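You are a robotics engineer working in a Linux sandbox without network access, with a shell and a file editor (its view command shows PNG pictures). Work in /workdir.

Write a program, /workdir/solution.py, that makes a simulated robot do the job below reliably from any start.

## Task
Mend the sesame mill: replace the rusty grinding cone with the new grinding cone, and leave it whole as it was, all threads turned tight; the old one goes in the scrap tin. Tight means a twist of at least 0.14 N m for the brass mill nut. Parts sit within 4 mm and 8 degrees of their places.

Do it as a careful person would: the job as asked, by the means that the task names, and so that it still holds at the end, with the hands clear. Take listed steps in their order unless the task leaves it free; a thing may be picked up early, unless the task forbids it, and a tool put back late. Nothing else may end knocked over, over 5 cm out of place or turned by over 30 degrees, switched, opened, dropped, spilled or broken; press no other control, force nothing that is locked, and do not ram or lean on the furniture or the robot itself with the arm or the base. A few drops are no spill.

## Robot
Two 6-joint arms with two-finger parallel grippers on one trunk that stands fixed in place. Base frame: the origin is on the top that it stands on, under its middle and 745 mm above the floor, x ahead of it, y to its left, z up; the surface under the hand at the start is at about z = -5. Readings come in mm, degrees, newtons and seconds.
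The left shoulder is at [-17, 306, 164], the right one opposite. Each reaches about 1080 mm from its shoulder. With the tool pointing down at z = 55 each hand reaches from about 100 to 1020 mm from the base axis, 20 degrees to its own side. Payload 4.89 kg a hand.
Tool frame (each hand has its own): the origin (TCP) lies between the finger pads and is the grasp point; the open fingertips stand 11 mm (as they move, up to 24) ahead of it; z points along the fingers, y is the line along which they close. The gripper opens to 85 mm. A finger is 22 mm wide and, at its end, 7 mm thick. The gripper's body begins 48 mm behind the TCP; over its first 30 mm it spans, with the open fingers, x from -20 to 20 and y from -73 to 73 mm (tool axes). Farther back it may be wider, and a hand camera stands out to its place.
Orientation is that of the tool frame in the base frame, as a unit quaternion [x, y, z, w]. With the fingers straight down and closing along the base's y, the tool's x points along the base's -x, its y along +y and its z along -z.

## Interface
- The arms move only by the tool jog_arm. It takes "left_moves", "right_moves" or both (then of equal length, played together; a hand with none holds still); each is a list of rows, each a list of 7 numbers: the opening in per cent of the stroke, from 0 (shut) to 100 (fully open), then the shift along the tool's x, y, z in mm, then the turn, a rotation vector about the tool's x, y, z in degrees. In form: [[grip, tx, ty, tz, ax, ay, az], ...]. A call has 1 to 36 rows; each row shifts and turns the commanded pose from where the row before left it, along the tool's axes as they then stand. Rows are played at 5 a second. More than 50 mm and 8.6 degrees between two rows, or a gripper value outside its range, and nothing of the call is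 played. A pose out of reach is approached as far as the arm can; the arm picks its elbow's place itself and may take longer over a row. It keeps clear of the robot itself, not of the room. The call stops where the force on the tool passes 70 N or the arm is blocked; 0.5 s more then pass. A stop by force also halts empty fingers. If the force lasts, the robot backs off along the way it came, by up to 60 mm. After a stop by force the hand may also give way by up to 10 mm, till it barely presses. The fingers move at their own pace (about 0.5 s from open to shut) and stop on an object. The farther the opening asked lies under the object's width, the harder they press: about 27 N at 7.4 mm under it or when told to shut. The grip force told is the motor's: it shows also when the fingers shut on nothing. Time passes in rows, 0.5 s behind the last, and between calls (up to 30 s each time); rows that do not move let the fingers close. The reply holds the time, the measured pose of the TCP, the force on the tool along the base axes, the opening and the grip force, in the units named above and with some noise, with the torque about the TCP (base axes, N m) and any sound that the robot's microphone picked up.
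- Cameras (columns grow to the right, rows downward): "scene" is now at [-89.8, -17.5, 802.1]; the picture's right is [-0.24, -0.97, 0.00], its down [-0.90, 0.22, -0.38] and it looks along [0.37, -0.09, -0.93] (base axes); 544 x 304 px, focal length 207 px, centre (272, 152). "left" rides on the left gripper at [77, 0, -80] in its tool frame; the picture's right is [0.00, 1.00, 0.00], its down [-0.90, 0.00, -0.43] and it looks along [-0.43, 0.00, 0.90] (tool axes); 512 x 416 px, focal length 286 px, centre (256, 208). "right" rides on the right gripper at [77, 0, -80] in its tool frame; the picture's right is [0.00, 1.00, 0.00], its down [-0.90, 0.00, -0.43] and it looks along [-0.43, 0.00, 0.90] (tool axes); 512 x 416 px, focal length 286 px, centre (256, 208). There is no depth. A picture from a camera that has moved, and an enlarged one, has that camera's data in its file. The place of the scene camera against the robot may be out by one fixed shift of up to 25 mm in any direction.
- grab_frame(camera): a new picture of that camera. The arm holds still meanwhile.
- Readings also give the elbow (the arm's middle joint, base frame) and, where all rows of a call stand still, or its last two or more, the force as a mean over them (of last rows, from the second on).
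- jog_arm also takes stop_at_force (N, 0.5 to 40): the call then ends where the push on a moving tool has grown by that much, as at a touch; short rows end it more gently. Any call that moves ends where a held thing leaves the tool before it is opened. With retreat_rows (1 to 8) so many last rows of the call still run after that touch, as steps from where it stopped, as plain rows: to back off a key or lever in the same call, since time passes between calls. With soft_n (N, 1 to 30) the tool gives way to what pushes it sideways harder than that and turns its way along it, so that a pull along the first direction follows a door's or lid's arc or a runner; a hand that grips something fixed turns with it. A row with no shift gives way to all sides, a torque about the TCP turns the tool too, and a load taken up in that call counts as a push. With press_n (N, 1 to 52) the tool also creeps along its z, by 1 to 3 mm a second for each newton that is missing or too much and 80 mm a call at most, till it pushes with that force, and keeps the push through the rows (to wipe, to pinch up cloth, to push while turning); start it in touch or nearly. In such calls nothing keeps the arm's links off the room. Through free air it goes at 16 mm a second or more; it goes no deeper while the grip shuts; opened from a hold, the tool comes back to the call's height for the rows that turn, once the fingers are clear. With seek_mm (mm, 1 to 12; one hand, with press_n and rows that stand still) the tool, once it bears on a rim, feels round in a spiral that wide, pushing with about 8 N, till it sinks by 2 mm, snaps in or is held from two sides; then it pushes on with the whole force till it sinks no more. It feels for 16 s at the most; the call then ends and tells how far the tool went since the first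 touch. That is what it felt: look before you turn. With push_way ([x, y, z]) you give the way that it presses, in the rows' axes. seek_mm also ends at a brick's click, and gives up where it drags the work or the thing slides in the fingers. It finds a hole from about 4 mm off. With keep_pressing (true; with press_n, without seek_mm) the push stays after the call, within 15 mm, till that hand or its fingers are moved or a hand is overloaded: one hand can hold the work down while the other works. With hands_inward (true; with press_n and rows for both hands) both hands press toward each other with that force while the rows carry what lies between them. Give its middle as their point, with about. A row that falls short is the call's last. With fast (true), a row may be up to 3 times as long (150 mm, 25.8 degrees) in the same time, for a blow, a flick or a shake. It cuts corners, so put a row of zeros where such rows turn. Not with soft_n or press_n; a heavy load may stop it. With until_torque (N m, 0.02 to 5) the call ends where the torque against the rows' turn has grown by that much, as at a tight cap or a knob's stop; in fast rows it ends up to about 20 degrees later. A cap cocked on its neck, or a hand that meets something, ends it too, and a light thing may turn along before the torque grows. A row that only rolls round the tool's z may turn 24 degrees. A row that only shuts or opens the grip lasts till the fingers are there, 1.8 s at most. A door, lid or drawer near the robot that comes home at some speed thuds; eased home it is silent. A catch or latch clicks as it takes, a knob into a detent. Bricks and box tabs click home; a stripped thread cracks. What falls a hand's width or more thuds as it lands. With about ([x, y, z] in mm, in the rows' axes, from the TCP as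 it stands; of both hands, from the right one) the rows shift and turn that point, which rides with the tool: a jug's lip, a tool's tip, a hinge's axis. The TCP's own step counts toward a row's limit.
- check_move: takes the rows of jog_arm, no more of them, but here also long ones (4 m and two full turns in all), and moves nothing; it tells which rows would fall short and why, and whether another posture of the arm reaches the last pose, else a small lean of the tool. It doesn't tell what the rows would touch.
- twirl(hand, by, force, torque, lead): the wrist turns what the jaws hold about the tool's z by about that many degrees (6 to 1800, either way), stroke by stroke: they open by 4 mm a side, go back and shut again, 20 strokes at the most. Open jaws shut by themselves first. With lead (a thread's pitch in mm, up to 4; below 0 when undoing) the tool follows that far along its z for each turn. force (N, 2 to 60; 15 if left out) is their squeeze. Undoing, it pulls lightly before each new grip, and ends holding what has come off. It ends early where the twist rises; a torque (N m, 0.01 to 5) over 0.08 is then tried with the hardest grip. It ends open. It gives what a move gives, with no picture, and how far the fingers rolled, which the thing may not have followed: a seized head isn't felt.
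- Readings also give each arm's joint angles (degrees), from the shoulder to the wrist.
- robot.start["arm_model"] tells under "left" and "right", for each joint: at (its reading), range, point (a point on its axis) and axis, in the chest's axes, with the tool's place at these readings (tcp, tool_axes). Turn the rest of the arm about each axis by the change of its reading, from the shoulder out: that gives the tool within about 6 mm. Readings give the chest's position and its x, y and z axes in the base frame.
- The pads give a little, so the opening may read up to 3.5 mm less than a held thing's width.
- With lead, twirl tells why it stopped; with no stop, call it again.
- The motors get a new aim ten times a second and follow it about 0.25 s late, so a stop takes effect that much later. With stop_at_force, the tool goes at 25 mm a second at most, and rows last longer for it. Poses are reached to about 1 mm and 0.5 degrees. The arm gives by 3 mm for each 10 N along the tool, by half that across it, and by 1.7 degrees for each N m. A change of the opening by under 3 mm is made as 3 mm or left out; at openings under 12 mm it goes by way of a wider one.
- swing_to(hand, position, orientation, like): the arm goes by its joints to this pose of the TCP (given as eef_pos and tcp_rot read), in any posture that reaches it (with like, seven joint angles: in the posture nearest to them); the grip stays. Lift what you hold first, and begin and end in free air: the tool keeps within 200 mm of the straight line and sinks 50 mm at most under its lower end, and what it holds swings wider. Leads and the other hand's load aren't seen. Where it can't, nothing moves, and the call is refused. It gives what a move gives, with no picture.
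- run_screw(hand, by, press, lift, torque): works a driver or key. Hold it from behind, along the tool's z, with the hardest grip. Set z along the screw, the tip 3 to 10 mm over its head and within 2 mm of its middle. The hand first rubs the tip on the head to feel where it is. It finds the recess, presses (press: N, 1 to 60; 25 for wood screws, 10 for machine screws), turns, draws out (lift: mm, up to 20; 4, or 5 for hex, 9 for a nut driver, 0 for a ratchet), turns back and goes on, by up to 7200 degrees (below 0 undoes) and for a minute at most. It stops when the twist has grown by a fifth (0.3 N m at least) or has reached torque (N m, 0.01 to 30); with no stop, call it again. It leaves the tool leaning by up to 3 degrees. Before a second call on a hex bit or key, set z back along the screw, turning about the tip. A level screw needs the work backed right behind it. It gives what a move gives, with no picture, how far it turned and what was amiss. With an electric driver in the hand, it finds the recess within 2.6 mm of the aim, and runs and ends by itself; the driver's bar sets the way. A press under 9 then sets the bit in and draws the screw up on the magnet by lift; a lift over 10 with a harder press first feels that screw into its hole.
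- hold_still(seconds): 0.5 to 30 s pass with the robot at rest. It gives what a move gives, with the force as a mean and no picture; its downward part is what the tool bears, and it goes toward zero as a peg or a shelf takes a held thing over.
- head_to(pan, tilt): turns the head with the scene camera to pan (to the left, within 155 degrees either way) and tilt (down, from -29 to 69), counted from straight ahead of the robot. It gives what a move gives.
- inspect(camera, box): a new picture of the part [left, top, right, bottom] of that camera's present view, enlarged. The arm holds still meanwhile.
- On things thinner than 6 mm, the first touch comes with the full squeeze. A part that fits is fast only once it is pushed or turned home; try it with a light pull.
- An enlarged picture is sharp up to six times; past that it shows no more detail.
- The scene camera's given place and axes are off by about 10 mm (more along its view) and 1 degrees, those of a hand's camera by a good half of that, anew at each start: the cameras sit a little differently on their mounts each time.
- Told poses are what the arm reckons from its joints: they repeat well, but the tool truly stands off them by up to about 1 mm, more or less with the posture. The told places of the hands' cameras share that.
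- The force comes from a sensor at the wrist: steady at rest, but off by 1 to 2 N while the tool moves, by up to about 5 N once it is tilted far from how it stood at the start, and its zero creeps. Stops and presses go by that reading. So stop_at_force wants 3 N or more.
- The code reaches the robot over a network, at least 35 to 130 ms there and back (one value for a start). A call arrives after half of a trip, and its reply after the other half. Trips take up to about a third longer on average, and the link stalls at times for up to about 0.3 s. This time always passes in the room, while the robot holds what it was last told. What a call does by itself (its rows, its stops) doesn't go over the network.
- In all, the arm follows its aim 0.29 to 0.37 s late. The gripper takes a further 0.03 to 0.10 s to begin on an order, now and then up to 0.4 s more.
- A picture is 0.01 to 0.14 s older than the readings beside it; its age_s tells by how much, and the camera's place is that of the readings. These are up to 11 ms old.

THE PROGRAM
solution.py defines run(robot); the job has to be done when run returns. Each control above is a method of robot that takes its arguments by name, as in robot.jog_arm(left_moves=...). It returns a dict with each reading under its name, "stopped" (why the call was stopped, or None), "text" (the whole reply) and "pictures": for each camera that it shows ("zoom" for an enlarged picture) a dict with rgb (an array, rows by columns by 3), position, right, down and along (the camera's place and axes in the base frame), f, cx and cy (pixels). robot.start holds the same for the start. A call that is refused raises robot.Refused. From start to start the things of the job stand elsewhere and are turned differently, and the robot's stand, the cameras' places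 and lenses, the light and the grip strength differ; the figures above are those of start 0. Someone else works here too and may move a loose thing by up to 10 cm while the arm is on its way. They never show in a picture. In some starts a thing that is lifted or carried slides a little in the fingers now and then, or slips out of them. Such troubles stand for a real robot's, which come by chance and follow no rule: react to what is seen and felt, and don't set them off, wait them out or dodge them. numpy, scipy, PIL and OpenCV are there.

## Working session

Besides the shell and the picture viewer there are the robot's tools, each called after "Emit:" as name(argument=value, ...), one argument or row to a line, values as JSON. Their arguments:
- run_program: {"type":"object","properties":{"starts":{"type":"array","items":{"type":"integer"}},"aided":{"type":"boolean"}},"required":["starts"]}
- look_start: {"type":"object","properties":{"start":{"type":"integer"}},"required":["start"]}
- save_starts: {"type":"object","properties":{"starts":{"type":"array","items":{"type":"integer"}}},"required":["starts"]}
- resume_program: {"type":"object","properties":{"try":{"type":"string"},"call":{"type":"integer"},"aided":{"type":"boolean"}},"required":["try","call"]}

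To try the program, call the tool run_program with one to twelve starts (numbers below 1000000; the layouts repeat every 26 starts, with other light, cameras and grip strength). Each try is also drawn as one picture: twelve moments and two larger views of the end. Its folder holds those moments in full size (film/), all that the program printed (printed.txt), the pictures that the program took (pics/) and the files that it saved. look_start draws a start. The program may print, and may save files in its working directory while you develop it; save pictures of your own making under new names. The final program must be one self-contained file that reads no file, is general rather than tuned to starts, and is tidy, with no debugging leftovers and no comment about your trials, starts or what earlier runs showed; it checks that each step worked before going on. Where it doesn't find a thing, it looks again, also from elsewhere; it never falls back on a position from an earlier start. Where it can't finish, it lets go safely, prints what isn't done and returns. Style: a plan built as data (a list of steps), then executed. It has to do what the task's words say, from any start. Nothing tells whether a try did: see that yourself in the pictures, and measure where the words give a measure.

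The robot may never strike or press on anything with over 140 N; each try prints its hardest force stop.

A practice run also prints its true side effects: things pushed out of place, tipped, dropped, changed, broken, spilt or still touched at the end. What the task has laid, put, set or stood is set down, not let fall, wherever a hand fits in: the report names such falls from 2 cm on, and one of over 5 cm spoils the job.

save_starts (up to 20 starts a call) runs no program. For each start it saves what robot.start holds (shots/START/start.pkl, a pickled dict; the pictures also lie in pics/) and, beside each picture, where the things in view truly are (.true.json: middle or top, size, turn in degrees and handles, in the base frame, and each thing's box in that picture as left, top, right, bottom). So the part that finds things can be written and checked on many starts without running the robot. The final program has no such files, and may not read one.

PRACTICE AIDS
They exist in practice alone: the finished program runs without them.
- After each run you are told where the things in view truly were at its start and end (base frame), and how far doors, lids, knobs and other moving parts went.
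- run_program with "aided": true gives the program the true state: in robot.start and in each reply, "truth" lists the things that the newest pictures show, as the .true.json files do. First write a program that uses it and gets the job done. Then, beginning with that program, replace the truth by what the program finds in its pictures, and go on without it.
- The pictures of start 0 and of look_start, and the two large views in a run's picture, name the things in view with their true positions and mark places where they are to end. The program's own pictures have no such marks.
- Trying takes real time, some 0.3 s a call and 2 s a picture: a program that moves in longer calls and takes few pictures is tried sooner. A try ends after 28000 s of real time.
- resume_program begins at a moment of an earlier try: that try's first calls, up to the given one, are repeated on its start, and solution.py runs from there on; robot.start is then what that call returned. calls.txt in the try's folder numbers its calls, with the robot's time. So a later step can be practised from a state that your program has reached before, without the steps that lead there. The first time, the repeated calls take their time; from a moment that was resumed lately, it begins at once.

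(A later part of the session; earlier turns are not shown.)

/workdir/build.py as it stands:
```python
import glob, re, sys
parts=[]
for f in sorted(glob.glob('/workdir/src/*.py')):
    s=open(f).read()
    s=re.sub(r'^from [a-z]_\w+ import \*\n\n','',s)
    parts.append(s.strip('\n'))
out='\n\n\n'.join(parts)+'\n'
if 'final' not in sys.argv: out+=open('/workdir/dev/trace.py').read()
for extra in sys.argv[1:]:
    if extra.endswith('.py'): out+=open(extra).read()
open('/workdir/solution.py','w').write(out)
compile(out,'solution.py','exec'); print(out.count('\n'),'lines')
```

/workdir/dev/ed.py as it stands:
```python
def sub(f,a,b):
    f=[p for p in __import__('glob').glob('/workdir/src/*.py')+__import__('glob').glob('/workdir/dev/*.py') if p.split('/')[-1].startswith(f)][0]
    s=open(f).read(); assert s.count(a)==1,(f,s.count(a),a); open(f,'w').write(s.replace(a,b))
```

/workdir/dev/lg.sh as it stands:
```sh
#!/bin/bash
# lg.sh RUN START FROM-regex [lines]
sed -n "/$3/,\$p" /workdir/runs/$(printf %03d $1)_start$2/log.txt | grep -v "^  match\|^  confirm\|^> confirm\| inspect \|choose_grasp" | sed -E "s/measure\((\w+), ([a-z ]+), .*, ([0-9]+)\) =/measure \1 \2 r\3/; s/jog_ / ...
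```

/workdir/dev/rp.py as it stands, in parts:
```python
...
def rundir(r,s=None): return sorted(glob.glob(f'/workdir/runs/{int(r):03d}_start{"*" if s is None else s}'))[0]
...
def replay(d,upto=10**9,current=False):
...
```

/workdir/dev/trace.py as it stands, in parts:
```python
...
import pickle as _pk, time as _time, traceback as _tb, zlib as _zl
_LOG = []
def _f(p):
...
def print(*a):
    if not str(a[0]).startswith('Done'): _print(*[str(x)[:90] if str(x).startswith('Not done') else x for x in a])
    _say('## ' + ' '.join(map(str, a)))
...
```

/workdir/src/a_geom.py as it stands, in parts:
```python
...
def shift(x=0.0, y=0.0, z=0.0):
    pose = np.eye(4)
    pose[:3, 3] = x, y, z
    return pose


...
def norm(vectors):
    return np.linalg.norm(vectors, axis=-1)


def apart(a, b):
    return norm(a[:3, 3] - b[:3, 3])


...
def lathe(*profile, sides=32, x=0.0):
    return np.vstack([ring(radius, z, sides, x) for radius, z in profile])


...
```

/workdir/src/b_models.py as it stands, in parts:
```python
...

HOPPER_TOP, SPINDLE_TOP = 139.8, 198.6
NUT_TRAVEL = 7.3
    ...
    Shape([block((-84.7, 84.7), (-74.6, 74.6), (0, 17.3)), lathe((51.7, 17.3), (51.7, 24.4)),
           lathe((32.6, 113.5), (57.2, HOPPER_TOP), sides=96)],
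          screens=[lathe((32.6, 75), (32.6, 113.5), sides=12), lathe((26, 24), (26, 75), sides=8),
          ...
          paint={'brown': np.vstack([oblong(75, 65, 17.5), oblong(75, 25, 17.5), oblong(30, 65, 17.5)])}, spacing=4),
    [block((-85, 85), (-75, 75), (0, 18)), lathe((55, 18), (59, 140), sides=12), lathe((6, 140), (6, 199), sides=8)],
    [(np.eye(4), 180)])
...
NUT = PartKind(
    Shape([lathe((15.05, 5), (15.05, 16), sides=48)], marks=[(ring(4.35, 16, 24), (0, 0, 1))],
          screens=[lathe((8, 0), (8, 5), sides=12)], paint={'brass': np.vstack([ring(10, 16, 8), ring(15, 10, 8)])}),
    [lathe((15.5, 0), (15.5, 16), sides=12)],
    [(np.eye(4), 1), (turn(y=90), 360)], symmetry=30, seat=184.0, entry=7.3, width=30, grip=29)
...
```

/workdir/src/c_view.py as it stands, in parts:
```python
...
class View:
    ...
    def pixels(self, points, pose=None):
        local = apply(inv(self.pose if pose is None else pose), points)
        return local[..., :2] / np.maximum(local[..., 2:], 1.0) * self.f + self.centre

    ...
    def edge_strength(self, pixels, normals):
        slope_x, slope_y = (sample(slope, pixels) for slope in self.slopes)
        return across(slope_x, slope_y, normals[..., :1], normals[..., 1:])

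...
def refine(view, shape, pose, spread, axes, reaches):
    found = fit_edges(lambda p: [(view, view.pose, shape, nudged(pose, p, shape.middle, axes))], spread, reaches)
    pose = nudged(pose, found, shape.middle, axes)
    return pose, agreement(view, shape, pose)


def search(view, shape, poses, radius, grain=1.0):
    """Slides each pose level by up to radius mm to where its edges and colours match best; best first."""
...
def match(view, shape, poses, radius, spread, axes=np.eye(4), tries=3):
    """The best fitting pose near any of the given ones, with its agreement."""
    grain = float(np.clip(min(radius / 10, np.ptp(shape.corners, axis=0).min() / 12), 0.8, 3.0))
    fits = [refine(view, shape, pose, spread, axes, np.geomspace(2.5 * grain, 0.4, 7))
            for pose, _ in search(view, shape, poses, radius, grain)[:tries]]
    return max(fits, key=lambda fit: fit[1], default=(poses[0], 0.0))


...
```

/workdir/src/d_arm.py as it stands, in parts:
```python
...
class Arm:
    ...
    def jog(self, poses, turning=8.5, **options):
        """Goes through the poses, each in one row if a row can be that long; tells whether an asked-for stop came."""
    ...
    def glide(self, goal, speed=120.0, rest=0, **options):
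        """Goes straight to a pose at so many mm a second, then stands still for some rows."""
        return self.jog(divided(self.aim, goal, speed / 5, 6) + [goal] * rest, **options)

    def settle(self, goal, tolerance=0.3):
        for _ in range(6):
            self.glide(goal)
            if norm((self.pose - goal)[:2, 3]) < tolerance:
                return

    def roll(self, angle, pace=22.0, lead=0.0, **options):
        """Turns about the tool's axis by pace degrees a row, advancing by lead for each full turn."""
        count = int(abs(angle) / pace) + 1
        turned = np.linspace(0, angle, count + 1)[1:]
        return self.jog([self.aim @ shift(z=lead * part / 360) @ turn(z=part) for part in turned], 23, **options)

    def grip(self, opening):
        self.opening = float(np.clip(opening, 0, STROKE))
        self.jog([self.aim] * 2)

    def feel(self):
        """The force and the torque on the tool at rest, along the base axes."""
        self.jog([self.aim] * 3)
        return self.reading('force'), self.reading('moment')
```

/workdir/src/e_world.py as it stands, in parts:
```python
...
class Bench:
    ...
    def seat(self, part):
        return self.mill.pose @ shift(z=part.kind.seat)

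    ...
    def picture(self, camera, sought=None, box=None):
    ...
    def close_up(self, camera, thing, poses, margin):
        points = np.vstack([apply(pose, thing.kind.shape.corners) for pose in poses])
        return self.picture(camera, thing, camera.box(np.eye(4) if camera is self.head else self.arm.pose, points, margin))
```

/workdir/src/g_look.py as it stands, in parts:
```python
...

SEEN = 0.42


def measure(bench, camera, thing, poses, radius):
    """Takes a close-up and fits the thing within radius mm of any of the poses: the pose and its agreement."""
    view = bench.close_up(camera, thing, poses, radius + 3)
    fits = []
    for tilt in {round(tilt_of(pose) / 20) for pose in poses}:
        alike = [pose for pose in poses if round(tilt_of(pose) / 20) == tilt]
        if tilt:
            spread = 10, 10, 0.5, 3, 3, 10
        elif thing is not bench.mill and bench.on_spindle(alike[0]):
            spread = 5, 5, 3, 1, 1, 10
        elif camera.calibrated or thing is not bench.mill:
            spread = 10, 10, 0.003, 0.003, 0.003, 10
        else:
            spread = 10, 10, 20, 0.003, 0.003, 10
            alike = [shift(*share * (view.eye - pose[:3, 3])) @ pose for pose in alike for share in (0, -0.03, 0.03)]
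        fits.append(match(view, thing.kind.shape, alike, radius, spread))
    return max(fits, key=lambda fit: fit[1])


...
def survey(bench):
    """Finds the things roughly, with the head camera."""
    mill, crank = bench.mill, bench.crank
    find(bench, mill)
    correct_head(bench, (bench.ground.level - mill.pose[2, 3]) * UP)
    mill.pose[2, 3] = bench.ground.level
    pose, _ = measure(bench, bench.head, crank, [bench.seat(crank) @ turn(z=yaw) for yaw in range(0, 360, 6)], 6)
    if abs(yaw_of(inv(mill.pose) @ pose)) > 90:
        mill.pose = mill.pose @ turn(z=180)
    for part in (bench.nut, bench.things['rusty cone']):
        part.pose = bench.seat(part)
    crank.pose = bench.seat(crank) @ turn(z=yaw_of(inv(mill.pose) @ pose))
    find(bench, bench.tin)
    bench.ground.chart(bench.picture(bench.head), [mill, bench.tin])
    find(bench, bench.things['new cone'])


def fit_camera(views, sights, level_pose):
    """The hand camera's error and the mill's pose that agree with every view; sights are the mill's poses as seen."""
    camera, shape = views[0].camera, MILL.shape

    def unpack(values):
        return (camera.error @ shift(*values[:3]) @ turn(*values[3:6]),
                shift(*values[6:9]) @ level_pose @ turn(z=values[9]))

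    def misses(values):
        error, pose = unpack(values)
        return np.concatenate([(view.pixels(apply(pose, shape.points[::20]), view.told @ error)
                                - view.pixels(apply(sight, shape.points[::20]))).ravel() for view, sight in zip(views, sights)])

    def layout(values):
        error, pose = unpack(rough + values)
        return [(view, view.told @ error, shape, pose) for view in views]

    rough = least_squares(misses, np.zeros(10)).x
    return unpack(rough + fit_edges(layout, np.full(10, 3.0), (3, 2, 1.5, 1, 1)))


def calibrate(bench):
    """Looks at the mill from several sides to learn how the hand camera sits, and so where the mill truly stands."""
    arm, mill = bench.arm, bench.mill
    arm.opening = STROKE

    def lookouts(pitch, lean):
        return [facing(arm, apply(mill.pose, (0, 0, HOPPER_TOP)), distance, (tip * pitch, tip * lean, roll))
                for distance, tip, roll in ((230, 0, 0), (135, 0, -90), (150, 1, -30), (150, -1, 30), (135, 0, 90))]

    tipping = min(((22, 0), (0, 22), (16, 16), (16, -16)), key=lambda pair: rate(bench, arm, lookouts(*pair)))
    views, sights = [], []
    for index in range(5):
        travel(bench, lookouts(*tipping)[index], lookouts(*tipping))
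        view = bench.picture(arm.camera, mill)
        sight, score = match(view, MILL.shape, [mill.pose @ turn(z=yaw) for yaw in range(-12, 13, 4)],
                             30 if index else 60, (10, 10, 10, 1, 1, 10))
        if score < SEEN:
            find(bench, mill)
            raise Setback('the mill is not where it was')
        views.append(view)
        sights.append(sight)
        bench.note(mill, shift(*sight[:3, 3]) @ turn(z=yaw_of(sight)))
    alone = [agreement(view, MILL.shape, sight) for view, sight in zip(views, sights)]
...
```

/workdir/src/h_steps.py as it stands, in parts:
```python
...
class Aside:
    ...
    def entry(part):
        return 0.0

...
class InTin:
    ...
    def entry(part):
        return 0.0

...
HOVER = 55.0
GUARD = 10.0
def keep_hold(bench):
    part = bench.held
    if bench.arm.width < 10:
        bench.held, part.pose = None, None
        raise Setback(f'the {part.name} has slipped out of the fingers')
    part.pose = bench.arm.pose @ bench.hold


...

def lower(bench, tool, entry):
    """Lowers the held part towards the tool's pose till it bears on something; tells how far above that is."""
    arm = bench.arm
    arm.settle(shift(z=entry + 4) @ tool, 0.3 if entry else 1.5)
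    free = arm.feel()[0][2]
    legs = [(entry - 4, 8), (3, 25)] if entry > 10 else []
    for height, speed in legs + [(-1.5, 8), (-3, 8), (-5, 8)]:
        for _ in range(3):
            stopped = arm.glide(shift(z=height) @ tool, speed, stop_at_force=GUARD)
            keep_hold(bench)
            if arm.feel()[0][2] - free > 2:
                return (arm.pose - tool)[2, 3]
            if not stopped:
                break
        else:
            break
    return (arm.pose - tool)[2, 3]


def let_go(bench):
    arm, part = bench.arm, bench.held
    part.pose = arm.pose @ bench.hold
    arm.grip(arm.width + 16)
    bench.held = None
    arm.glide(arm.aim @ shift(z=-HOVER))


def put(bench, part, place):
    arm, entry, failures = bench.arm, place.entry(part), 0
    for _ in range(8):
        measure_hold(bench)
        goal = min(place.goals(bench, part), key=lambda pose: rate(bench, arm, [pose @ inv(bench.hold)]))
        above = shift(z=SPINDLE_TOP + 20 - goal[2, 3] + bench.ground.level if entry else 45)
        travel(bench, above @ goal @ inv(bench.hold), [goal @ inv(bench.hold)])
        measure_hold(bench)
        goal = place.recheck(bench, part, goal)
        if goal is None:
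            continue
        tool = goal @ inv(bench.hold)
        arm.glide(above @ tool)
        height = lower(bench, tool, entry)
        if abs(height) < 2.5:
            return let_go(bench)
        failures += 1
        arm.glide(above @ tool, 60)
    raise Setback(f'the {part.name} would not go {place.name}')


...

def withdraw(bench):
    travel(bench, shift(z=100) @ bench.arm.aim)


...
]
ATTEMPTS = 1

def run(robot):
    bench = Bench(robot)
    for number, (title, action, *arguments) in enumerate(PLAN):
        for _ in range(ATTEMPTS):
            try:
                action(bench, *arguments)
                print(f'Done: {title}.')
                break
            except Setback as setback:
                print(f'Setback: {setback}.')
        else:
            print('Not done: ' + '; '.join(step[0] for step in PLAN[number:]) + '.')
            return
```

View /tmp/m.png

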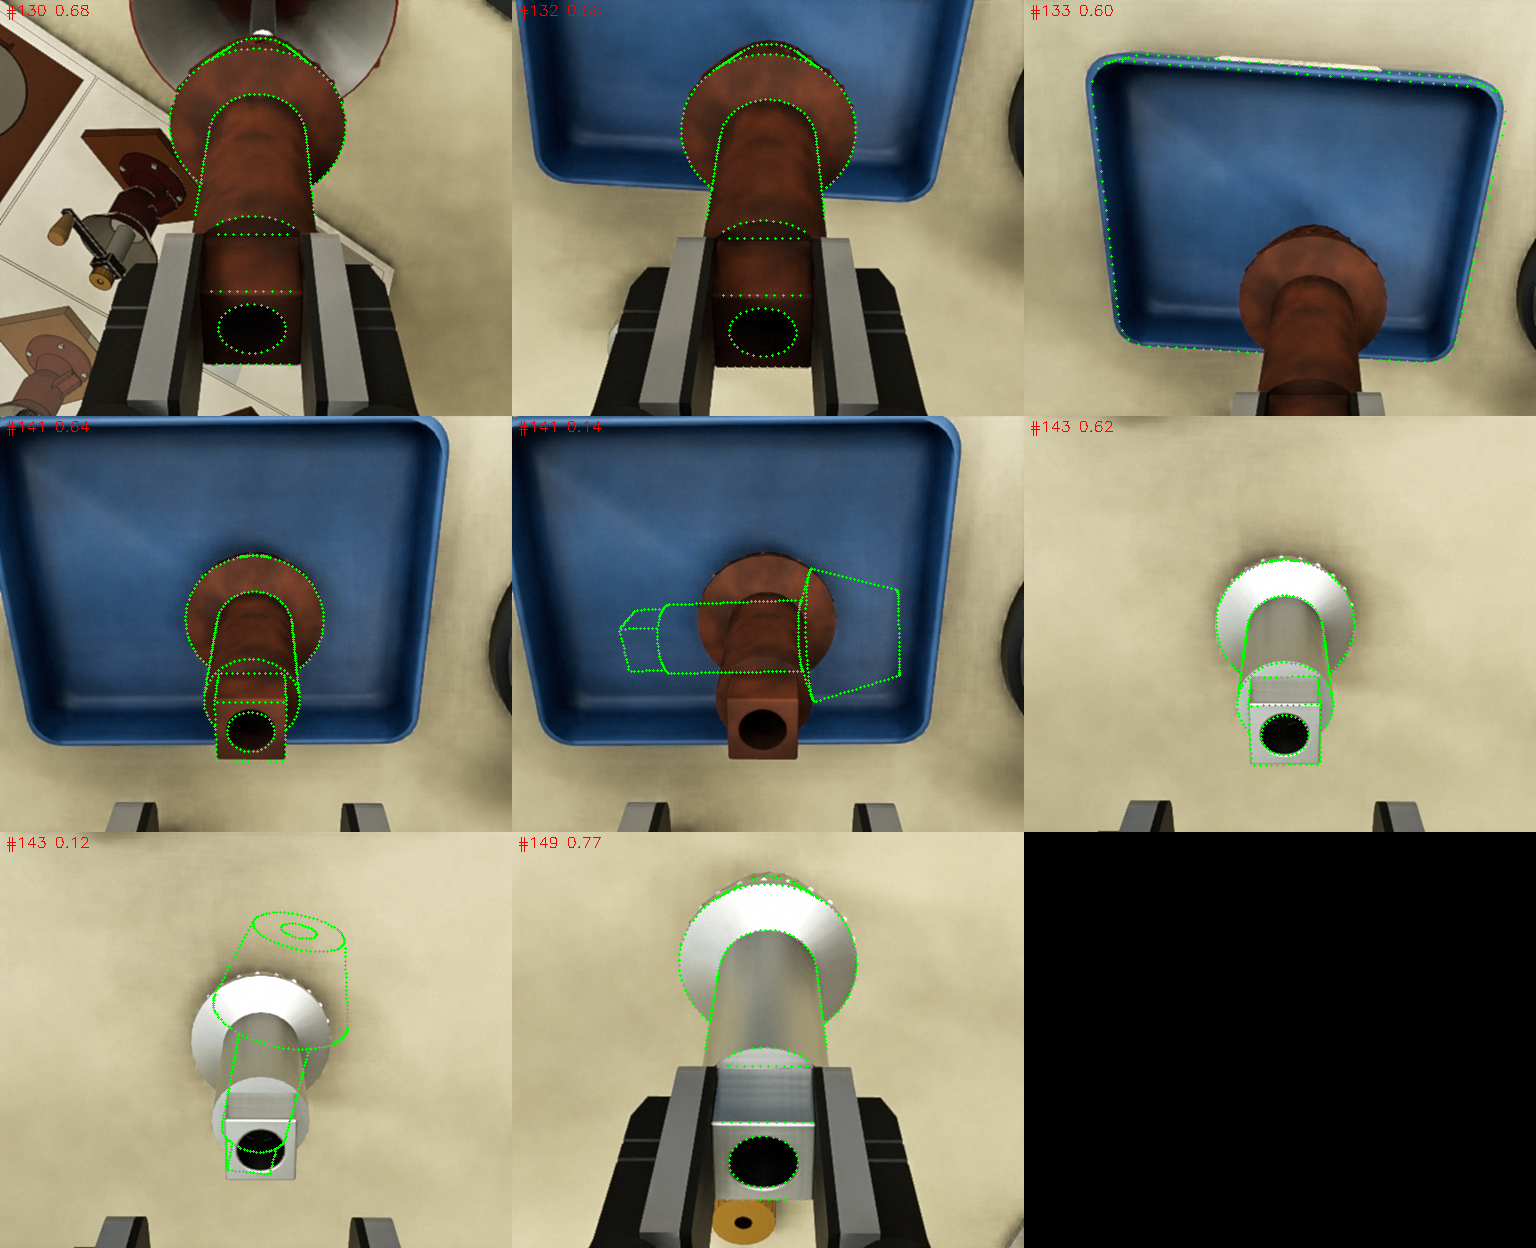

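```bash
cd /workdir && dev/lg.sh 16 8 "put(new cone" 200 | grep -n "measure right\|TRUE new\|Done\|lower" | head -24; grep -n "inspect" runs/016_start8/log.txt | sed -n '/#1[6-9][0-9]/p' | grep -o "#[0-9]*" | tr '\n' ' '; python dev/rp.py old 16 8 $(grep -o "#1[6-9][0-9] insp" runs/016_start8/log.txt | grep -o "[0-9]*" | sed -n '1,6p')
```

```text
5: TRUE new grinding cone ([212.0,138.0,261.0],-27.0,0)
7: TRUE new grinding cone ([212.0,138.0,262.0],-27.0,0)
8: measure right mill r12 [(212.23 136.35 -6.17 y-116.8 t0.0),0.73]
10: TRUE new grinding cone ([211.0,136.0,262.0],-27.0,0)
12: TRUE new grinding cone ([211.0,136.0,246.0],-27.0,0)
15: TRUE new grinding cone ([211.0,136.0,238.0],-27.0,0)
18: TRUE new grinding cone ([211.0,135.0,130.0],-27.0,0)
20: TRUE new grinding cone ([211.0,136.0,130.0],-27.0,0)
22: TRUE new grinding cone ([211.0,136.0,126.0],-27.0,0)
24: lower((212.16 136.20 187.28 y153.2 t179.9),115.60) = -0.58
28: measure right mill r12 [(213.57 135.30 -6.17 y-116.8 t0.0),0.61]
29: measure right new cone r4 [(213.08 135.16 76.62 y-117.3 t1.3),0.77]
30:## Done: fit the new cone.
35: measure right crank r12 [(491.33 -219.59 -6.16 y179.9 t0.0),0.76]
49: measure right mill r12 [(212.09 136.88 -6.17 y-116.8 t0.0),0.87]
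58: lower((209.07 136.97 189.68 y-117.3 t179.3),14.50) = 13.62
66: measure right mill r12 [(211.82 136.75 -6.17 y-116.8 t0.0),0.83]
76: lower((209.22 136.89 190.16 y-117.2 t179.3),14.50) = 13.24
84: measure right mill r12 [(211.85 136.80 -6.17 y-116.8 t0.0),0.82]
95: lower((208.92 136.87 190.06 y-117.1 t179.3),14.50) = 13.34
103: measure right mill r12 [(212.96 137.96 -6.17 y-117.1 t0.0),0.59]
121: TRUE new grinding cone ([210.0,136.0,126.0],-27.0,0)
122: lower((210.07 138.15 190.45 y-117.5 t179.1),14.50) = 11.65
124: TRUE new grinding cone ([211.0,136.0,126.0],-27.0,0)
#161 #162 #164 #170 #172 #173 #180 #182 #183 #190 #192 #193 
```

View /tmp/m.png

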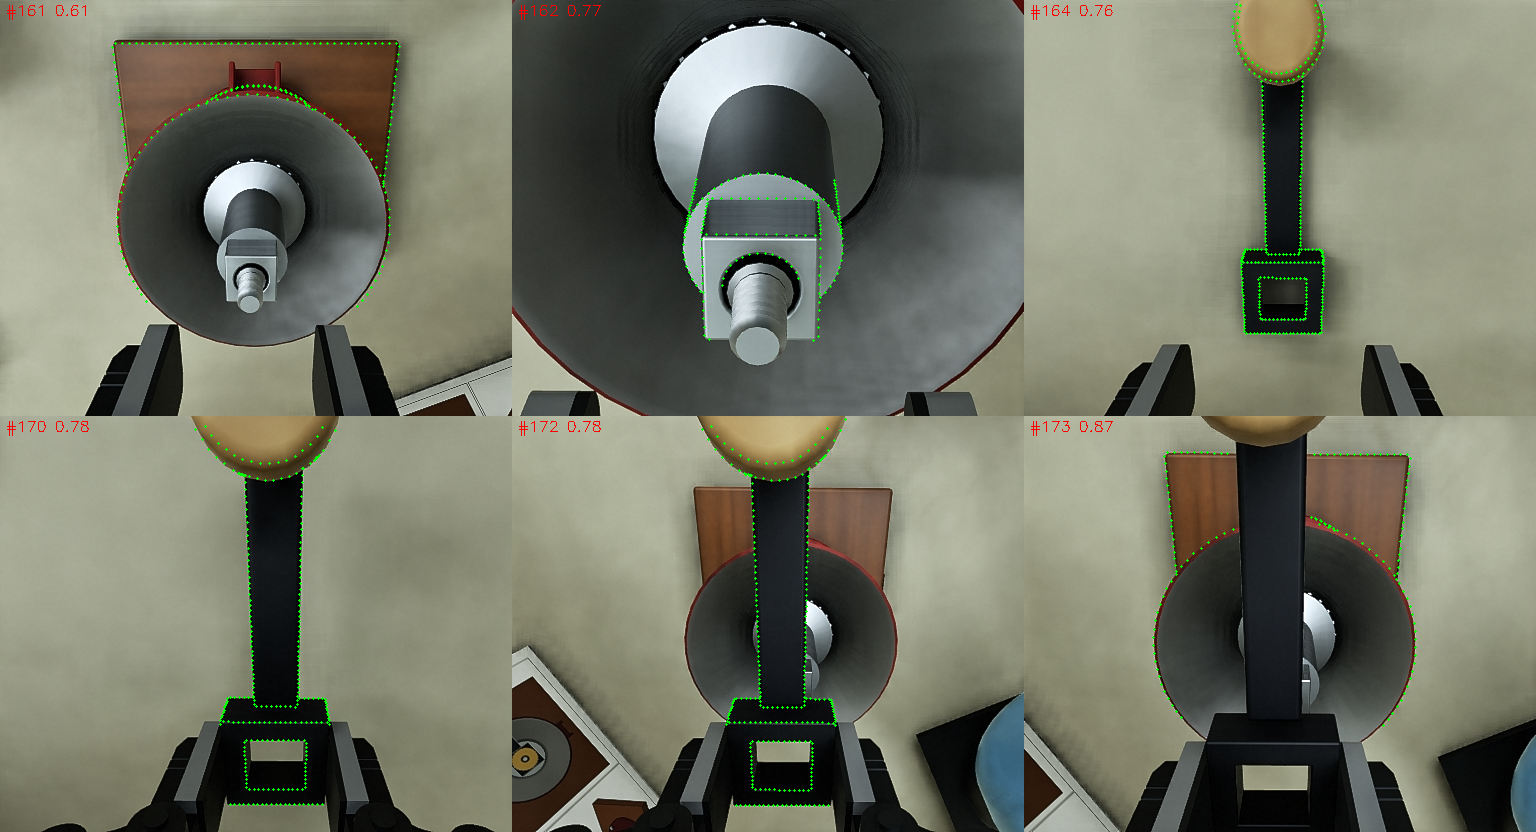

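```bash
cd /workdir && cat > /tmp/r.py <<'E'
import sys; sys.path.insert(0,'/workdir/dev')
from rp import *
import matplotlib; matplotlib.use('Agg'); import matplotlib.pyplot as plt
acc=[]
for run,s in ((16,1),(16,8),(15,2)):
    ns,b,ev,views=replay(rundir(run,s))
    acc+=[(ns,e) for e in ev if e['shape'] is ns['MILL'].shape and e['view'].f>350 and e['view'].camera.name!='scene' and e['res'][1]>0.78]
print(len(acc))
fig,ax=plt.subplots(1,4,figsize=(18,5))
for a,(rs,zs) in zip(ax,((np.arange(52,60,.1),np.arange(135,146,.2)),(np.arange(21,30,.1),np.arange(106,122,.2)),(np.arange(2,6,.05),np.arange(194,203,.2)),(np.arange(13,17,.05),np.arange(196,204,.2)))):
    M=np.zeros((len(zs),len(rs)))
    for ns,e in acc:
        v=e['view']; P=e['res'][0]; ang=np.arange(0,2*np.pi,.1)
        for i,z in enumerate(zs):
            pts=np.stack([rs[:,None]*np.cos(ang),rs[:,None]*np.sin(ang),np.full((len(rs),len(ang)),z)],-1)
            px=v.pixels(ns['apply'](P,pts)); t=np.roll(px,1,1)-np.roll(px,-1,1); n=t[...,::-1]*(1,-1); n/=np.linalg.norm(n,axis=-1,keepdims=True)
            M[i]+=v.edge_strength(px,n).mean(1)
    a.imshow(M,extent=(rs[0],rs[-1],zs[0],zs[-1]),origin='lower',aspect='auto')
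    from scipy import ndimage
    print([(round(rs[j],2),round(zs[i],2),round(M[i,j],2)) for i,j in zip(*np.nonzero((M==ndimage.maximum_filter(M,5))&(M>.7*M.max())))])
plt.savefig('/tmp/m.png',dpi=70)
E
python /tmp/r.py
```

```text
Traceback (most recent call last):
  File "/tmp/r.py", line 3, in <module>
    import matplotlib; matplotlib.use('Agg'); import matplotlib.pyplot as plt
    ^^^^^^^^^^^^^^^^^
ModuleNotFoundError: No module named 'matplotlib'
```

```bash
cd /workdir && sed -i '/matplotlib/d; s/^fig,ax=.*/ax=range(4); ims=[]/; s/    a.imshow.*/    ims.append(cv2.applyColorMap(cv2.resize((M[::-1]\/M.max()*255).astype(np.uint8),(300,300),interpolation=0),cv2.COLORMAP_JET)[...,::-1])/; s/^plt.save.*/sheet(ims,4)/; s/round(rs\[j\],2),round(zs\[i\],2),round(M\[i,j\],2)/"%.2f %.2f %.2f"%(rs[j],zs[i],M[i,j])/' /tmp/r.py && python /tmp/r.py
```

```text
13
['57.00 139.60 2.94', '55.90 142.00 2.62']
['24.00 112.20 2.68']
['3.00 198.20 1.47']
['16.60 197.40 0.84', '15.90 198.40 0.91', '15.25 199.40 0.84', '14.65 200.40 0.87']
```

View /tmp/m.png

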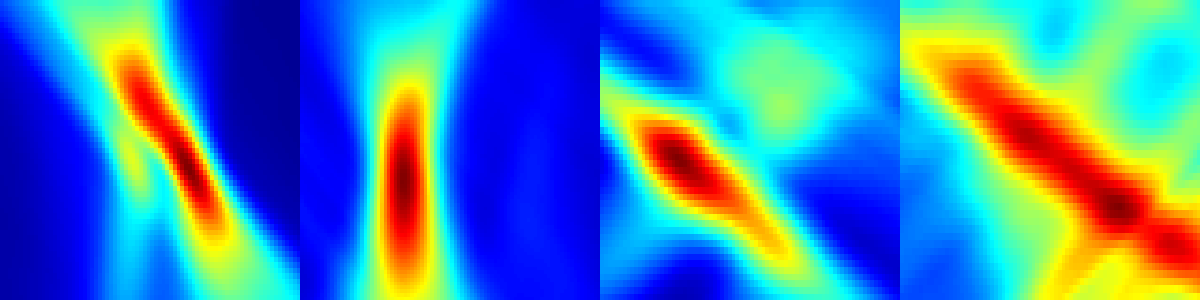

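```bash
cd /workdir && python - <<'E'
import sys; sys.path.insert(0,'dev')
from ed import sub
sub('b_','lathe((32.6, 113.5), (57.2, HOPPER_TOP), sides=96)','lathe((32.6, 113.5), (57.1, 139.7), (55.8, HOPPER_TOP), sides=96)')
sub('b_','HOPPER_TOP, SPINDLE_TOP = 139.8, 198.6','HOPPER_TOP, SPINDLE_TOP = 142.0, 198.6')
sub('b_','(59, 140), sides=12)','(59, 142), sides=12)')
sub('c_','''    return max(fits, key=lambda fit: fit[1], default=(poses[0], 0.0))
''','''    best = max(fits, key=lambda fit: fit[1], default=(poses[0], 0.0))
    fits = [refine(view, shape, pose, spread, axes, (0.6, 0.4, 0.4)) for pose, _ in search(view, shape, best[:1], 4, 0.3)]
    return max([best, *fits], key=lambda fit: fit[1])
''')
sub('g_','''        return [(view, view.told @ error, shape, pose) for view in views]
''','''        return [(view, view.told @ error, *item) for view in views
                for item in ((shape, pose), (NUT.shape, pose @ shift(z=NUT.seat)))]
''')
sub('g_','(3, 2, 1.5, 1, 1)))','(3, 3, 2, 1.5, 1, 0.7, 0.5, 0.5)))')
sub('g_','''                for distance, tip, roll in ((230, 0, 0), (135, 0, -90), (150, 1, -30), (150, -1, 30), (135, 0, 90))]
''','''                for distance, tip, roll in LOOKOUTS]
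''')
sub('g_','SEEN = 0.42\n','SEEN = 0.42\nLOOKOUTS = (230, 0, 0), (150, -1, 30), (150, 1, -30), (125, 0, -135), (125, 0, -45), (125, 0, 45), (125, 0, 135)\n')
sub('g_','for index in range(5):','for index in range(len(LOOKOUTS)):')
sub('g_','        view = bench.picture(arm.camera, mill)\n','        view = bench.close_up(arm.camera, mill, [mill.pose], 15 if index else 60)\n')
sub('g_','''    for part in (bench.nut, bench.things['rusty cone']):
        part.pose = bench.seat(part)
''','')
sub('g_','''    calibrate(bench)
''','''    calibrate(bench)
    for part in (bench.nut, bench.things['rusty cone']):
        part.pose = bench.seat(part)
''')
sub('g_','spread = 5, 5, 3, 1, 1, 10','spread = 5, 5, 3, *[1 if thing is bench.crank else 0.02] * 2, 10')
s=open('src/h_steps.py').read()
i=s.index('def lower('); j=s.index('def let_go')
s=s[:i]+'''def lower(bench, tool, entry):
    """Lowers the held part towards the tool's pose, giving way to side forces, till it bears on something.

    Tells how far above that pose it stays.
    """
    arm = bench.arm
    arm.settle(shift(z=entry + 4) @ tool, 0.3 if entry else 1.5)
    free = arm.feel()[0]
    heights = [*np.linspace(entry - 4, 3, int(entry / 25) + 2)] if entry > 10 else []
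    for height in heights + [-1.5, -3, -5]:
        for _ in range(4):
            goal = shift(z=height) @ tool
            stopped = arm.glide(goal, 25 if apart(arm.aim, goal) > 12 else 8, stop_at_force=GUARD)
            push = arm.feel()[0] - free
            keep_hold(bench)
            if entry and norm(push[:2]) > max(2.5, push[2]):
                tool = shift(*0.15 * push[:2]) @ tool
            elif push[2] > 2:
                return (arm.pose - tool)[2, 3]
            if not stopped:
                break
        else:
            break
    return (arm.pose - tool)[2, 3]


'''+s[j:]
s=s.replace('''        height = lower(bench, tool, entry)
        if abs(height) < 2.5:
            return let_go(bench)
        failures += 1
''','''        height = lower(bench, tool, entry)
        if entry and abs(height - entry) < 3:
            arm.jog([arm.aim] * 10, press_n=6, seek_mm=3)
            height = (arm.pose - tool)[2, 3]
        if abs(height) < 2.5:
            return let_go(bench)
''').replace("arm, entry, failures = bench.arm, place.entry(part), 0","arm, entry = bench.arm, place.entry(part)")
s=s.replace('''def withdraw(bench):
''','''def recover(bench):
    """After a setback: frees the fingers of whatever they do not carry, and backs the hand away."""
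    arm = bench.arm
    if bench.held and arm.width < 10:
        bench.held.pose, bench.held = None, None
    if not bench.held and arm.opening < arm.width - 2:
        arm.grip(arm.width + 16)
    if arm.aim[2, 3] < 350:
        arm.glide(shift(z=HOVER) @ arm.aim, 60)


def withdraw(bench):
''').replace('''                print(f'Setback: {setback}.')
''','''                print(f'Setback: {setback}.')
                recover(bench)
''').replace('ATTEMPTS = 1','ATTEMPTS = 3')
open('src/h_steps.py','w').write(s)
sub('trace','_LOG = []','_LOG = []; np.set_printoptions(suppress=True)')
E
python build.py
```

```text
1557 lines
```

Emit:
run_program(
  starts=[0,3,5,6,7,8,9,10,11,12],
  aided=true,
)

```text
start 0: the program ran to its end; ended at 27 s after 26 calls; force stops 0; side effects: none; picture: runs/017_start0/film.png
truly, at the start (base frame, mm): sesame mill middle [238.0, -258.0, 95.0], turned 89.0 degrees; new grinding cone middle [17.0, -183.0, 45.0], turned -70.0 degrees; mill crank middle [240.0, -215.0, 183.0], turned 89.0 degrees; brass mill nut middle [238.0, -258.0, 187.0], turned 89.0 degrees; rusty grinding cone middle [238.0, -258.0, 129.0], turned 89.0 degrees; scrap tin top [290.0, 25.0, -1.0], turned 53.0 degrees
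truly, at the end (base frame, mm): sesame mill middle [238.0, -258.0, 95.0], turned 89.0 degrees; new grinding cone middle [17.0, -183.0, 45.0], turned -70.0 degrees; mill crank middle [240.0, -215.0, 183.0], turned 89.0 degrees; brass mill nut middle [238.0, -258.0, 187.0], turned 89.0 degrees; rusty grinding cone middle [238.0, -258.0, 129.0], turned 89.0 degrees; scrap tin top [290.0, 25.0, -1.0], turned 53.0 degrees
Setback: stopped in row 4 (right hand): the arm was blocked (upper arm on something outside); the commanded pose is now the measured one.
Setback: stopped in row 4 (right hand): the arm was blocked (upper arm on something outside); the commanded pose is now the measured one.
Setback: stopped in row 4 (right hand): the arm was blocked (upper arm on something outside); the commanded pose is now the measured one.
Not done: measure the mill; unscrew the nut and lay it aside; lift off the crank and lay i
calls 26 cpu 9

start 3: the program ran to its end; ended at 224 s after 204 calls; force stops 0; side effects: mill crank is still touched; picture: runs/017_start3/film.png
truly, at the start (base frame, mm): sesame mill middle [180.0, -116.0, 96.0], turned 131.0 degrees; new grinding cone middle [158.0, 108.0, 47.0], turned -138.0 degrees; mill crank middle [152.0, -83.0, 185.0], turned 131.0 degrees; brass mill nut middle [180.0, -116.0, 189.0], turned 131.0 degrees; rusty grinding cone middle [180.0, -116.0, 130.0], turned 131.0 degrees; scrap tin top [234.0, 286.0, 1.0], turned 78.0 degrees
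truly, at the end (base frame, mm): sesame mill middle [180.0, -116.0, 96.0], turned 131.0 degrees; new grinding cone middle [158.0, 108.0, 47.0], turned -138.0 degrees; mill crank middle [270.0, 110.0, 120.0], turned 90.0 degrees; brass mill nut middle [285.0, 5.0, 5.0], turned 168.0 degrees; rusty grinding cone middle [181.0, -116.0, 130.0], turned 131.0 degrees; scrap tin top [234.0, 286.0, 1.0], turned 78.0 degrees; scrap tin middle [234.0, 286.0, 12.0], turned 78.0 degrees
Setback: the crank would not go on the table.
Setback: the crank would not go on the table.
Setback: the crank would not go on the table.
Not done: lift off the crank and lay it aside; put the rusty cone in the scrap tin; fit th
calls 204 cpu 25

start 5: the program ran to its end; ended at 537 s after 356 calls; force stops 0; side effects: none; picture: runs/017_start5/film.png
truly, at the start (base frame, mm): sesame mill middle [206.0, 41.0, 90.0], turned -72.0 degrees; new grinding cone middle [351.0, -100.0, 40.0], turned -176.0 degrees; mill crank middle [220.0, 0.0, 178.0], turned -72.0 degrees; brass mill nut middle [206.0, 41.0, 182.0], turned -72.0 degrees; rusty grinding cone middle [206.0, 41.0, 124.0], turned -72.0 degrees; scrap tin top [132.0, -185.0, -6.0], turned -102.0 degrees; sesame mill leaflet middle [450.0, 271.0, 123.0], turned -94.0 degrees; shed crock middle [557.0, -576.0, 66.0], turned -87.0 degrees
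truly, at the end (base frame, mm): sesame mill middle [206.0, 41.0, 90.0], turned -72.0 degrees; new grinding cone middle [206.0, 41.0, 123.0], turned 107.0 degrees; mill crank middle [219.0, -1.0, 178.0], turned -73.0 degrees; brass mill nut middle [206.0, 41.0, 182.0], turned -24.0 degrees; rusty grinding cone middle [139.0, -175.0, 44.0], turned -101.0 degrees; scrap tin top [132.0, -185.0, -6.0], turned -102.0 degrees; sesame mill leaflet middle [450.0, 271.0, 123.0], turned -94.0 degrees; scrap tin middle [132.0, -185.0, 5.0], turned -102.0 degrees
Setback: stopped in row 7 (right hand): the held thing left the tool; the commanded pose is now the measured one.
The nut is tight: 0.26 N m.
calls 356 cpu 31

start 6: the program ran to its end; ended at 492 s after 305 calls; force stops 0; side effects: none; picture: runs/017_start6/film.png
truly, at the start (base frame, mm): sesame mill middle [187.0, 80.0, 98.0], turned -163.0 degrees; new grinding cone middle [309.0, -111.0, 49.0], turned 102.0 degrees; mill crank middle [145.0, 67.0, 187.0], turned -163.0 degrees; brass mill nut middle [187.0, 80.0, 191.0], turned -163.0 degrees; rusty grinding cone middle [187.0, 80.0, 132.0], turned -163.0 degrees; scrap tin top [120.0, -186.0, 3.0], turned -53.0 degrees; sesame mill leaflet middle [454.0, 200.0, 132.0], turned -104.0 degrees
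truly, at the end (base frame, mm): sesame mill middle [187.0, 80.0, 98.0], turned -163.0 degrees; new grinding cone middle [187.0, 80.0, 132.0], turned -73.0 degrees; mill crank middle [145.0, 67.0, 187.0], turned -163.0 degrees; brass mill nut middle [187.0, 80.0, 191.0], turned -104.0 degrees; rusty grinding cone middle [115.0, -173.0, 53.0], turned -173.0 degrees; sesame mill leaflet middle [454.0, 200.0, 132.0], turned -104.0 degrees
The nut is tight: 0.23 N m.
calls 305 cpu 25

start 7: the program ran to its end; ended at 21 s after 22 calls; force stops 0; side effects: none; picture: runs/017_start7/film.png
truly, at the start (base frame, mm): sesame mill middle [206.0, 224.0, 92.0], turned -145.0 degrees; new grinding cone middle [191.0, -120.0, 42.0], turned 10.0 degrees; mill crank middle [171.0, 198.0, 180.0], turned -145.0 degrees; brass mill nut middle [206.0, 224.0, 184.0], turned -145.0 degrees; rusty grinding cone middle [206.0, 224.0, 125.0], turned -145.0 degrees; scrap tin top [48.0, -158.0, -4.0], turned -64.0 degrees; sesame mill leaflet middle [444.0, 242.0, 125.0], turned -95.0 degrees
truly, at the end (base frame, mm): sesame mill middle [206.0, 224.0, 92.0], turned -145.0 degrees; new grinding cone middle [191.0, -120.0, 42.0], turned 10.0 degrees; mill crank middle [171.0, 198.0, 180.0], turned -145.0 degrees; brass mill nut middle [206.0, 224.0, 184.0], turned -145.0 degrees; rusty grinding cone middle [206.0, 224.0, 125.0], turned -145.0 degrees; scrap tin top [48.0, -158.0, -4.0], turned -64.0 degrees; sesame mill leaflet middle [444.0, 242.0, 125.0], turned -95.0 degrees
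Setback: the left arm cannot get out of the way.
Setback: the left arm cannot get out of the way.
Setback: the left arm cannot get out of the way.
Not done: measure the mill; unscrew the nut and lay it aside; lift off the crank and lay i
calls 22 cpu 9

start 8: the program ran to its end; ended at 536 s after 333 calls; force stops 0; side effects: none; picture: runs/017_start8/film.png
truly, at the start (base frame, mm): sesame mill middle [211.0, 135.0, 92.0], turned -117.0 degrees; new grinding cone middle [307.0, -50.0, 43.0], turned 75.0 degrees; mill crank middle [191.0, 96.0, 180.0], turned -117.0 degrees; brass mill nut middle [211.0, 135.0, 185.0], turned -117.0 degrees; rusty grinding cone middle [211.0, 135.0, 126.0], turned -117.0 degrees; scrap tin top [209.0, -226.0, -3.0], turned -80.0 degrees; sesame mill leaflet middle [547.0, 276.0, 125.0], turned -90.0 degrees
truly, at the end (base frame, mm): sesame mill middle [211.0, 135.0, 92.0], turned -117.0 degrees; new grinding cone middle [211.0, 135.0, 126.0], turned -27.0 degrees; mill crank middle [192.0, 96.0, 180.0], turned -117.0 degrees; brass mill nut middle [211.0, 135.0, 185.0], turned -139.0 degrees; rusty grinding cone middle [210.0, -215.0, 47.0], turned -140.0 degrees; scrap tin top [209.0, -226.0, -3.0], turned -80.0 degrees
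The nut is tight: 0.22 N m.
calls 333 cpu 25

start 9: the program ran to its end; ended at 511 s after 310 calls; force stops 0; side effects: none; picture: runs/017_start9/film.png
truly, at the start (base frame, mm): sesame mill middle [234.0, 130.0, 93.0], turned -107.0 degrees; new grinding cone middle [256.0, -69.0, 43.0], turned 142.0 degrees; mill crank middle [221.0, 89.0, 181.0], turned -107.0 degrees; brass mill nut middle [234.0, 130.0, 185.0], turned -107.0 degrees; rusty grinding cone middle [234.0, 130.0, 126.0], turned -107.0 degrees; scrap tin top [122.0, -147.0, -3.0], turned -113.0 degrees; sesame mill leaflet middle [479.0, 391.0, 126.0], turned -82.0 degrees
truly, at the end (base frame, mm): sesame mill middle [234.0, 130.0, 93.0], turned -107.0 degrees; new grinding cone middle [235.0, 130.0, 126.0], turned -16.0 degrees; mill crank middle [222.0, 88.0, 181.0], turned -106.0 degrees; brass mill nut middle [234.0, 130.0, 185.0], turned -131.0 degrees; rusty grinding cone middle [122.0, -132.0, 47.0], turned -113.0 degrees; scrap tin top [122.0, -147.0, -3.0], turned -113.0 degrees
The nut is tight: 0.24 N m.
calls 310 cpu 24

start 10: the program ran to its end; ended at 313 s after 183 calls; force stops 0; side effects: mill cone is still touched; picture: runs/017_start10/film.png
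truly, at the start (base frame, mm): sesame mill middle [160.0, 127.0, 98.0], turned -115.0 degrees; new grinding cone middle [312.0, -80.0, 48.0], turned 105.0 degrees; mill crank middle [142.0, 87.0, 186.0], turned -115.0 degrees; brass mill nut middle [160.0, 127.0, 190.0], turned -115.0 degrees; rusty grinding cone middle [160.0, 127.0, 131.0], turned -115.0 degrees; scrap tin top [82.0, -166.0, 2.0], turned -66.0 degrees; sesame mill leaflet middle [424.0, 219.0, 131.0], turned -83.0 degrees
truly, at the end (base frame, mm): sesame mill middle [160.0, 127.0, 98.0], turned -114.0 degrees; new grinding cone middle [163.0, 125.0, 304.0], turned -20.0 degrees; mill crank middle [376.0, -266.0, 20.0], turned 180.0 degrees; brass mill nut middle [481.0, -115.0, 6.0], turned -147.0 degrees; rusty grinding cone middle [82.0, -153.0, 52.0], turned -126.0 degrees; sesame mill leaflet middle [424.0, 219.0, 131.0], turned -83.0 degrees
Setback: the right hand fell short of its goal.
Setback: the right hand fell short of its goal.
Setback: the right hand fell short of its goal.
Not done: fit the new cone; fit the crank; set the nut on the spindle; turn the nut tight;
calls 183 cpu 21

start 11: the program ran to its end; ended at 319 s after 216 calls; force stops 0; side effects: none; picture: runs/017_start11/film.png
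truly, at the start (base frame, mm): sesame mill middle [209.0, 183.0, 94.0], turned -55.0 degrees; new grinding cone middle [275.0, -48.0, 45.0], turned -98.0 degrees; mill crank middle [234.0, 147.0, 182.0], turned -55.0 degrees; brass mill nut middle [209.0, 183.0, 187.0], turned -55.0 degrees; rusty grinding cone middle [209.0, 183.0, 128.0], turned -55.0 degrees; scrap tin top [89.0, -185.0, -1.0], turned -108.0 degrees; sesame mill leaflet middle [486.0, 365.0, 127.0], turned -93.0 degrees
truly, at the end (base frame, mm): sesame mill middle [209.0, 183.0, 94.0], turned -55.0 degrees; new grinding cone middle [209.0, 182.0, 128.0], turned -145.0 degrees; mill crank middle [450.0, -159.0, 17.0], turned -90.0 degrees; brass mill nut middle [420.0, 21.0, 3.0], turned -74.0 degrees; rusty grinding cone middle [88.0, -172.0, 49.0], turned -78.0 degrees; sesame mill leaflet middle [486.0, 365.0, 127.0], turned -93.0 degrees
Setback: the new cone is not seen on the mill.
Setback: the new cone is nowhere to be seen.
Setback: the new cone is nowhere to be seen.
Not done: fit the new cone; fit the crank; set the nut on the spindle; turn the nut tight;
calls 216 cpu 39

start 12: the program ran to its end; ended at 294 s after 204 calls; force stops 0; side effects: none; picture: runs/017_start12/film.png
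truly, at the start (base frame, mm): sesame mill middle [178.0, 148.0, 96.0], turned -64.0 degrees; new grinding cone middle [-2.0, -108.0, 47.0], turned -102.0 degrees; mill crank middle [197.0, 108.0, 185.0], turned -64.0 degrees; brass mill nut middle [178.0, 148.0, 189.0], turned -64.0 degrees; rusty grinding cone middle [178.0, 148.0, 130.0], turned -64.0 degrees; scrap tin top [301.0, -125.0, 1.0], turned -100.0 degrees; sesame mill leaflet middle [485.0, 365.0, 129.0], turned -111.0 degrees
truly, at the end (base frame, mm): sesame mill middle [178.0, 148.0, 96.0], turned -64.0 degrees; new grinding cone middle [177.0, 148.0, 130.0], turned 116.0 degrees; mill crank middle [496.0, -70.0, 19.0], turned -90.0 degrees; brass mill nut middle [436.0, 51.0, 5.0], turned -64.0 degrees; rusty grinding cone middle [308.0, -112.0, 51.0], turned -100.0 degrees; scrap tin top [301.0, -125.0, 1.0], turned -100.0 degrees; sesame mill leaflet middle [485.0, 365.0, 129.0], turned -111.0 degrees
Setback: the new cone is not seen on the mill.
Setback: the new cone is nowhere to be seen.
Setback: the new cone is nowhere to be seen.
Not done: fit the new cone; fit the crank; set the nut on the spindle; turn the nut tight;
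calls 204 cpu 37
```

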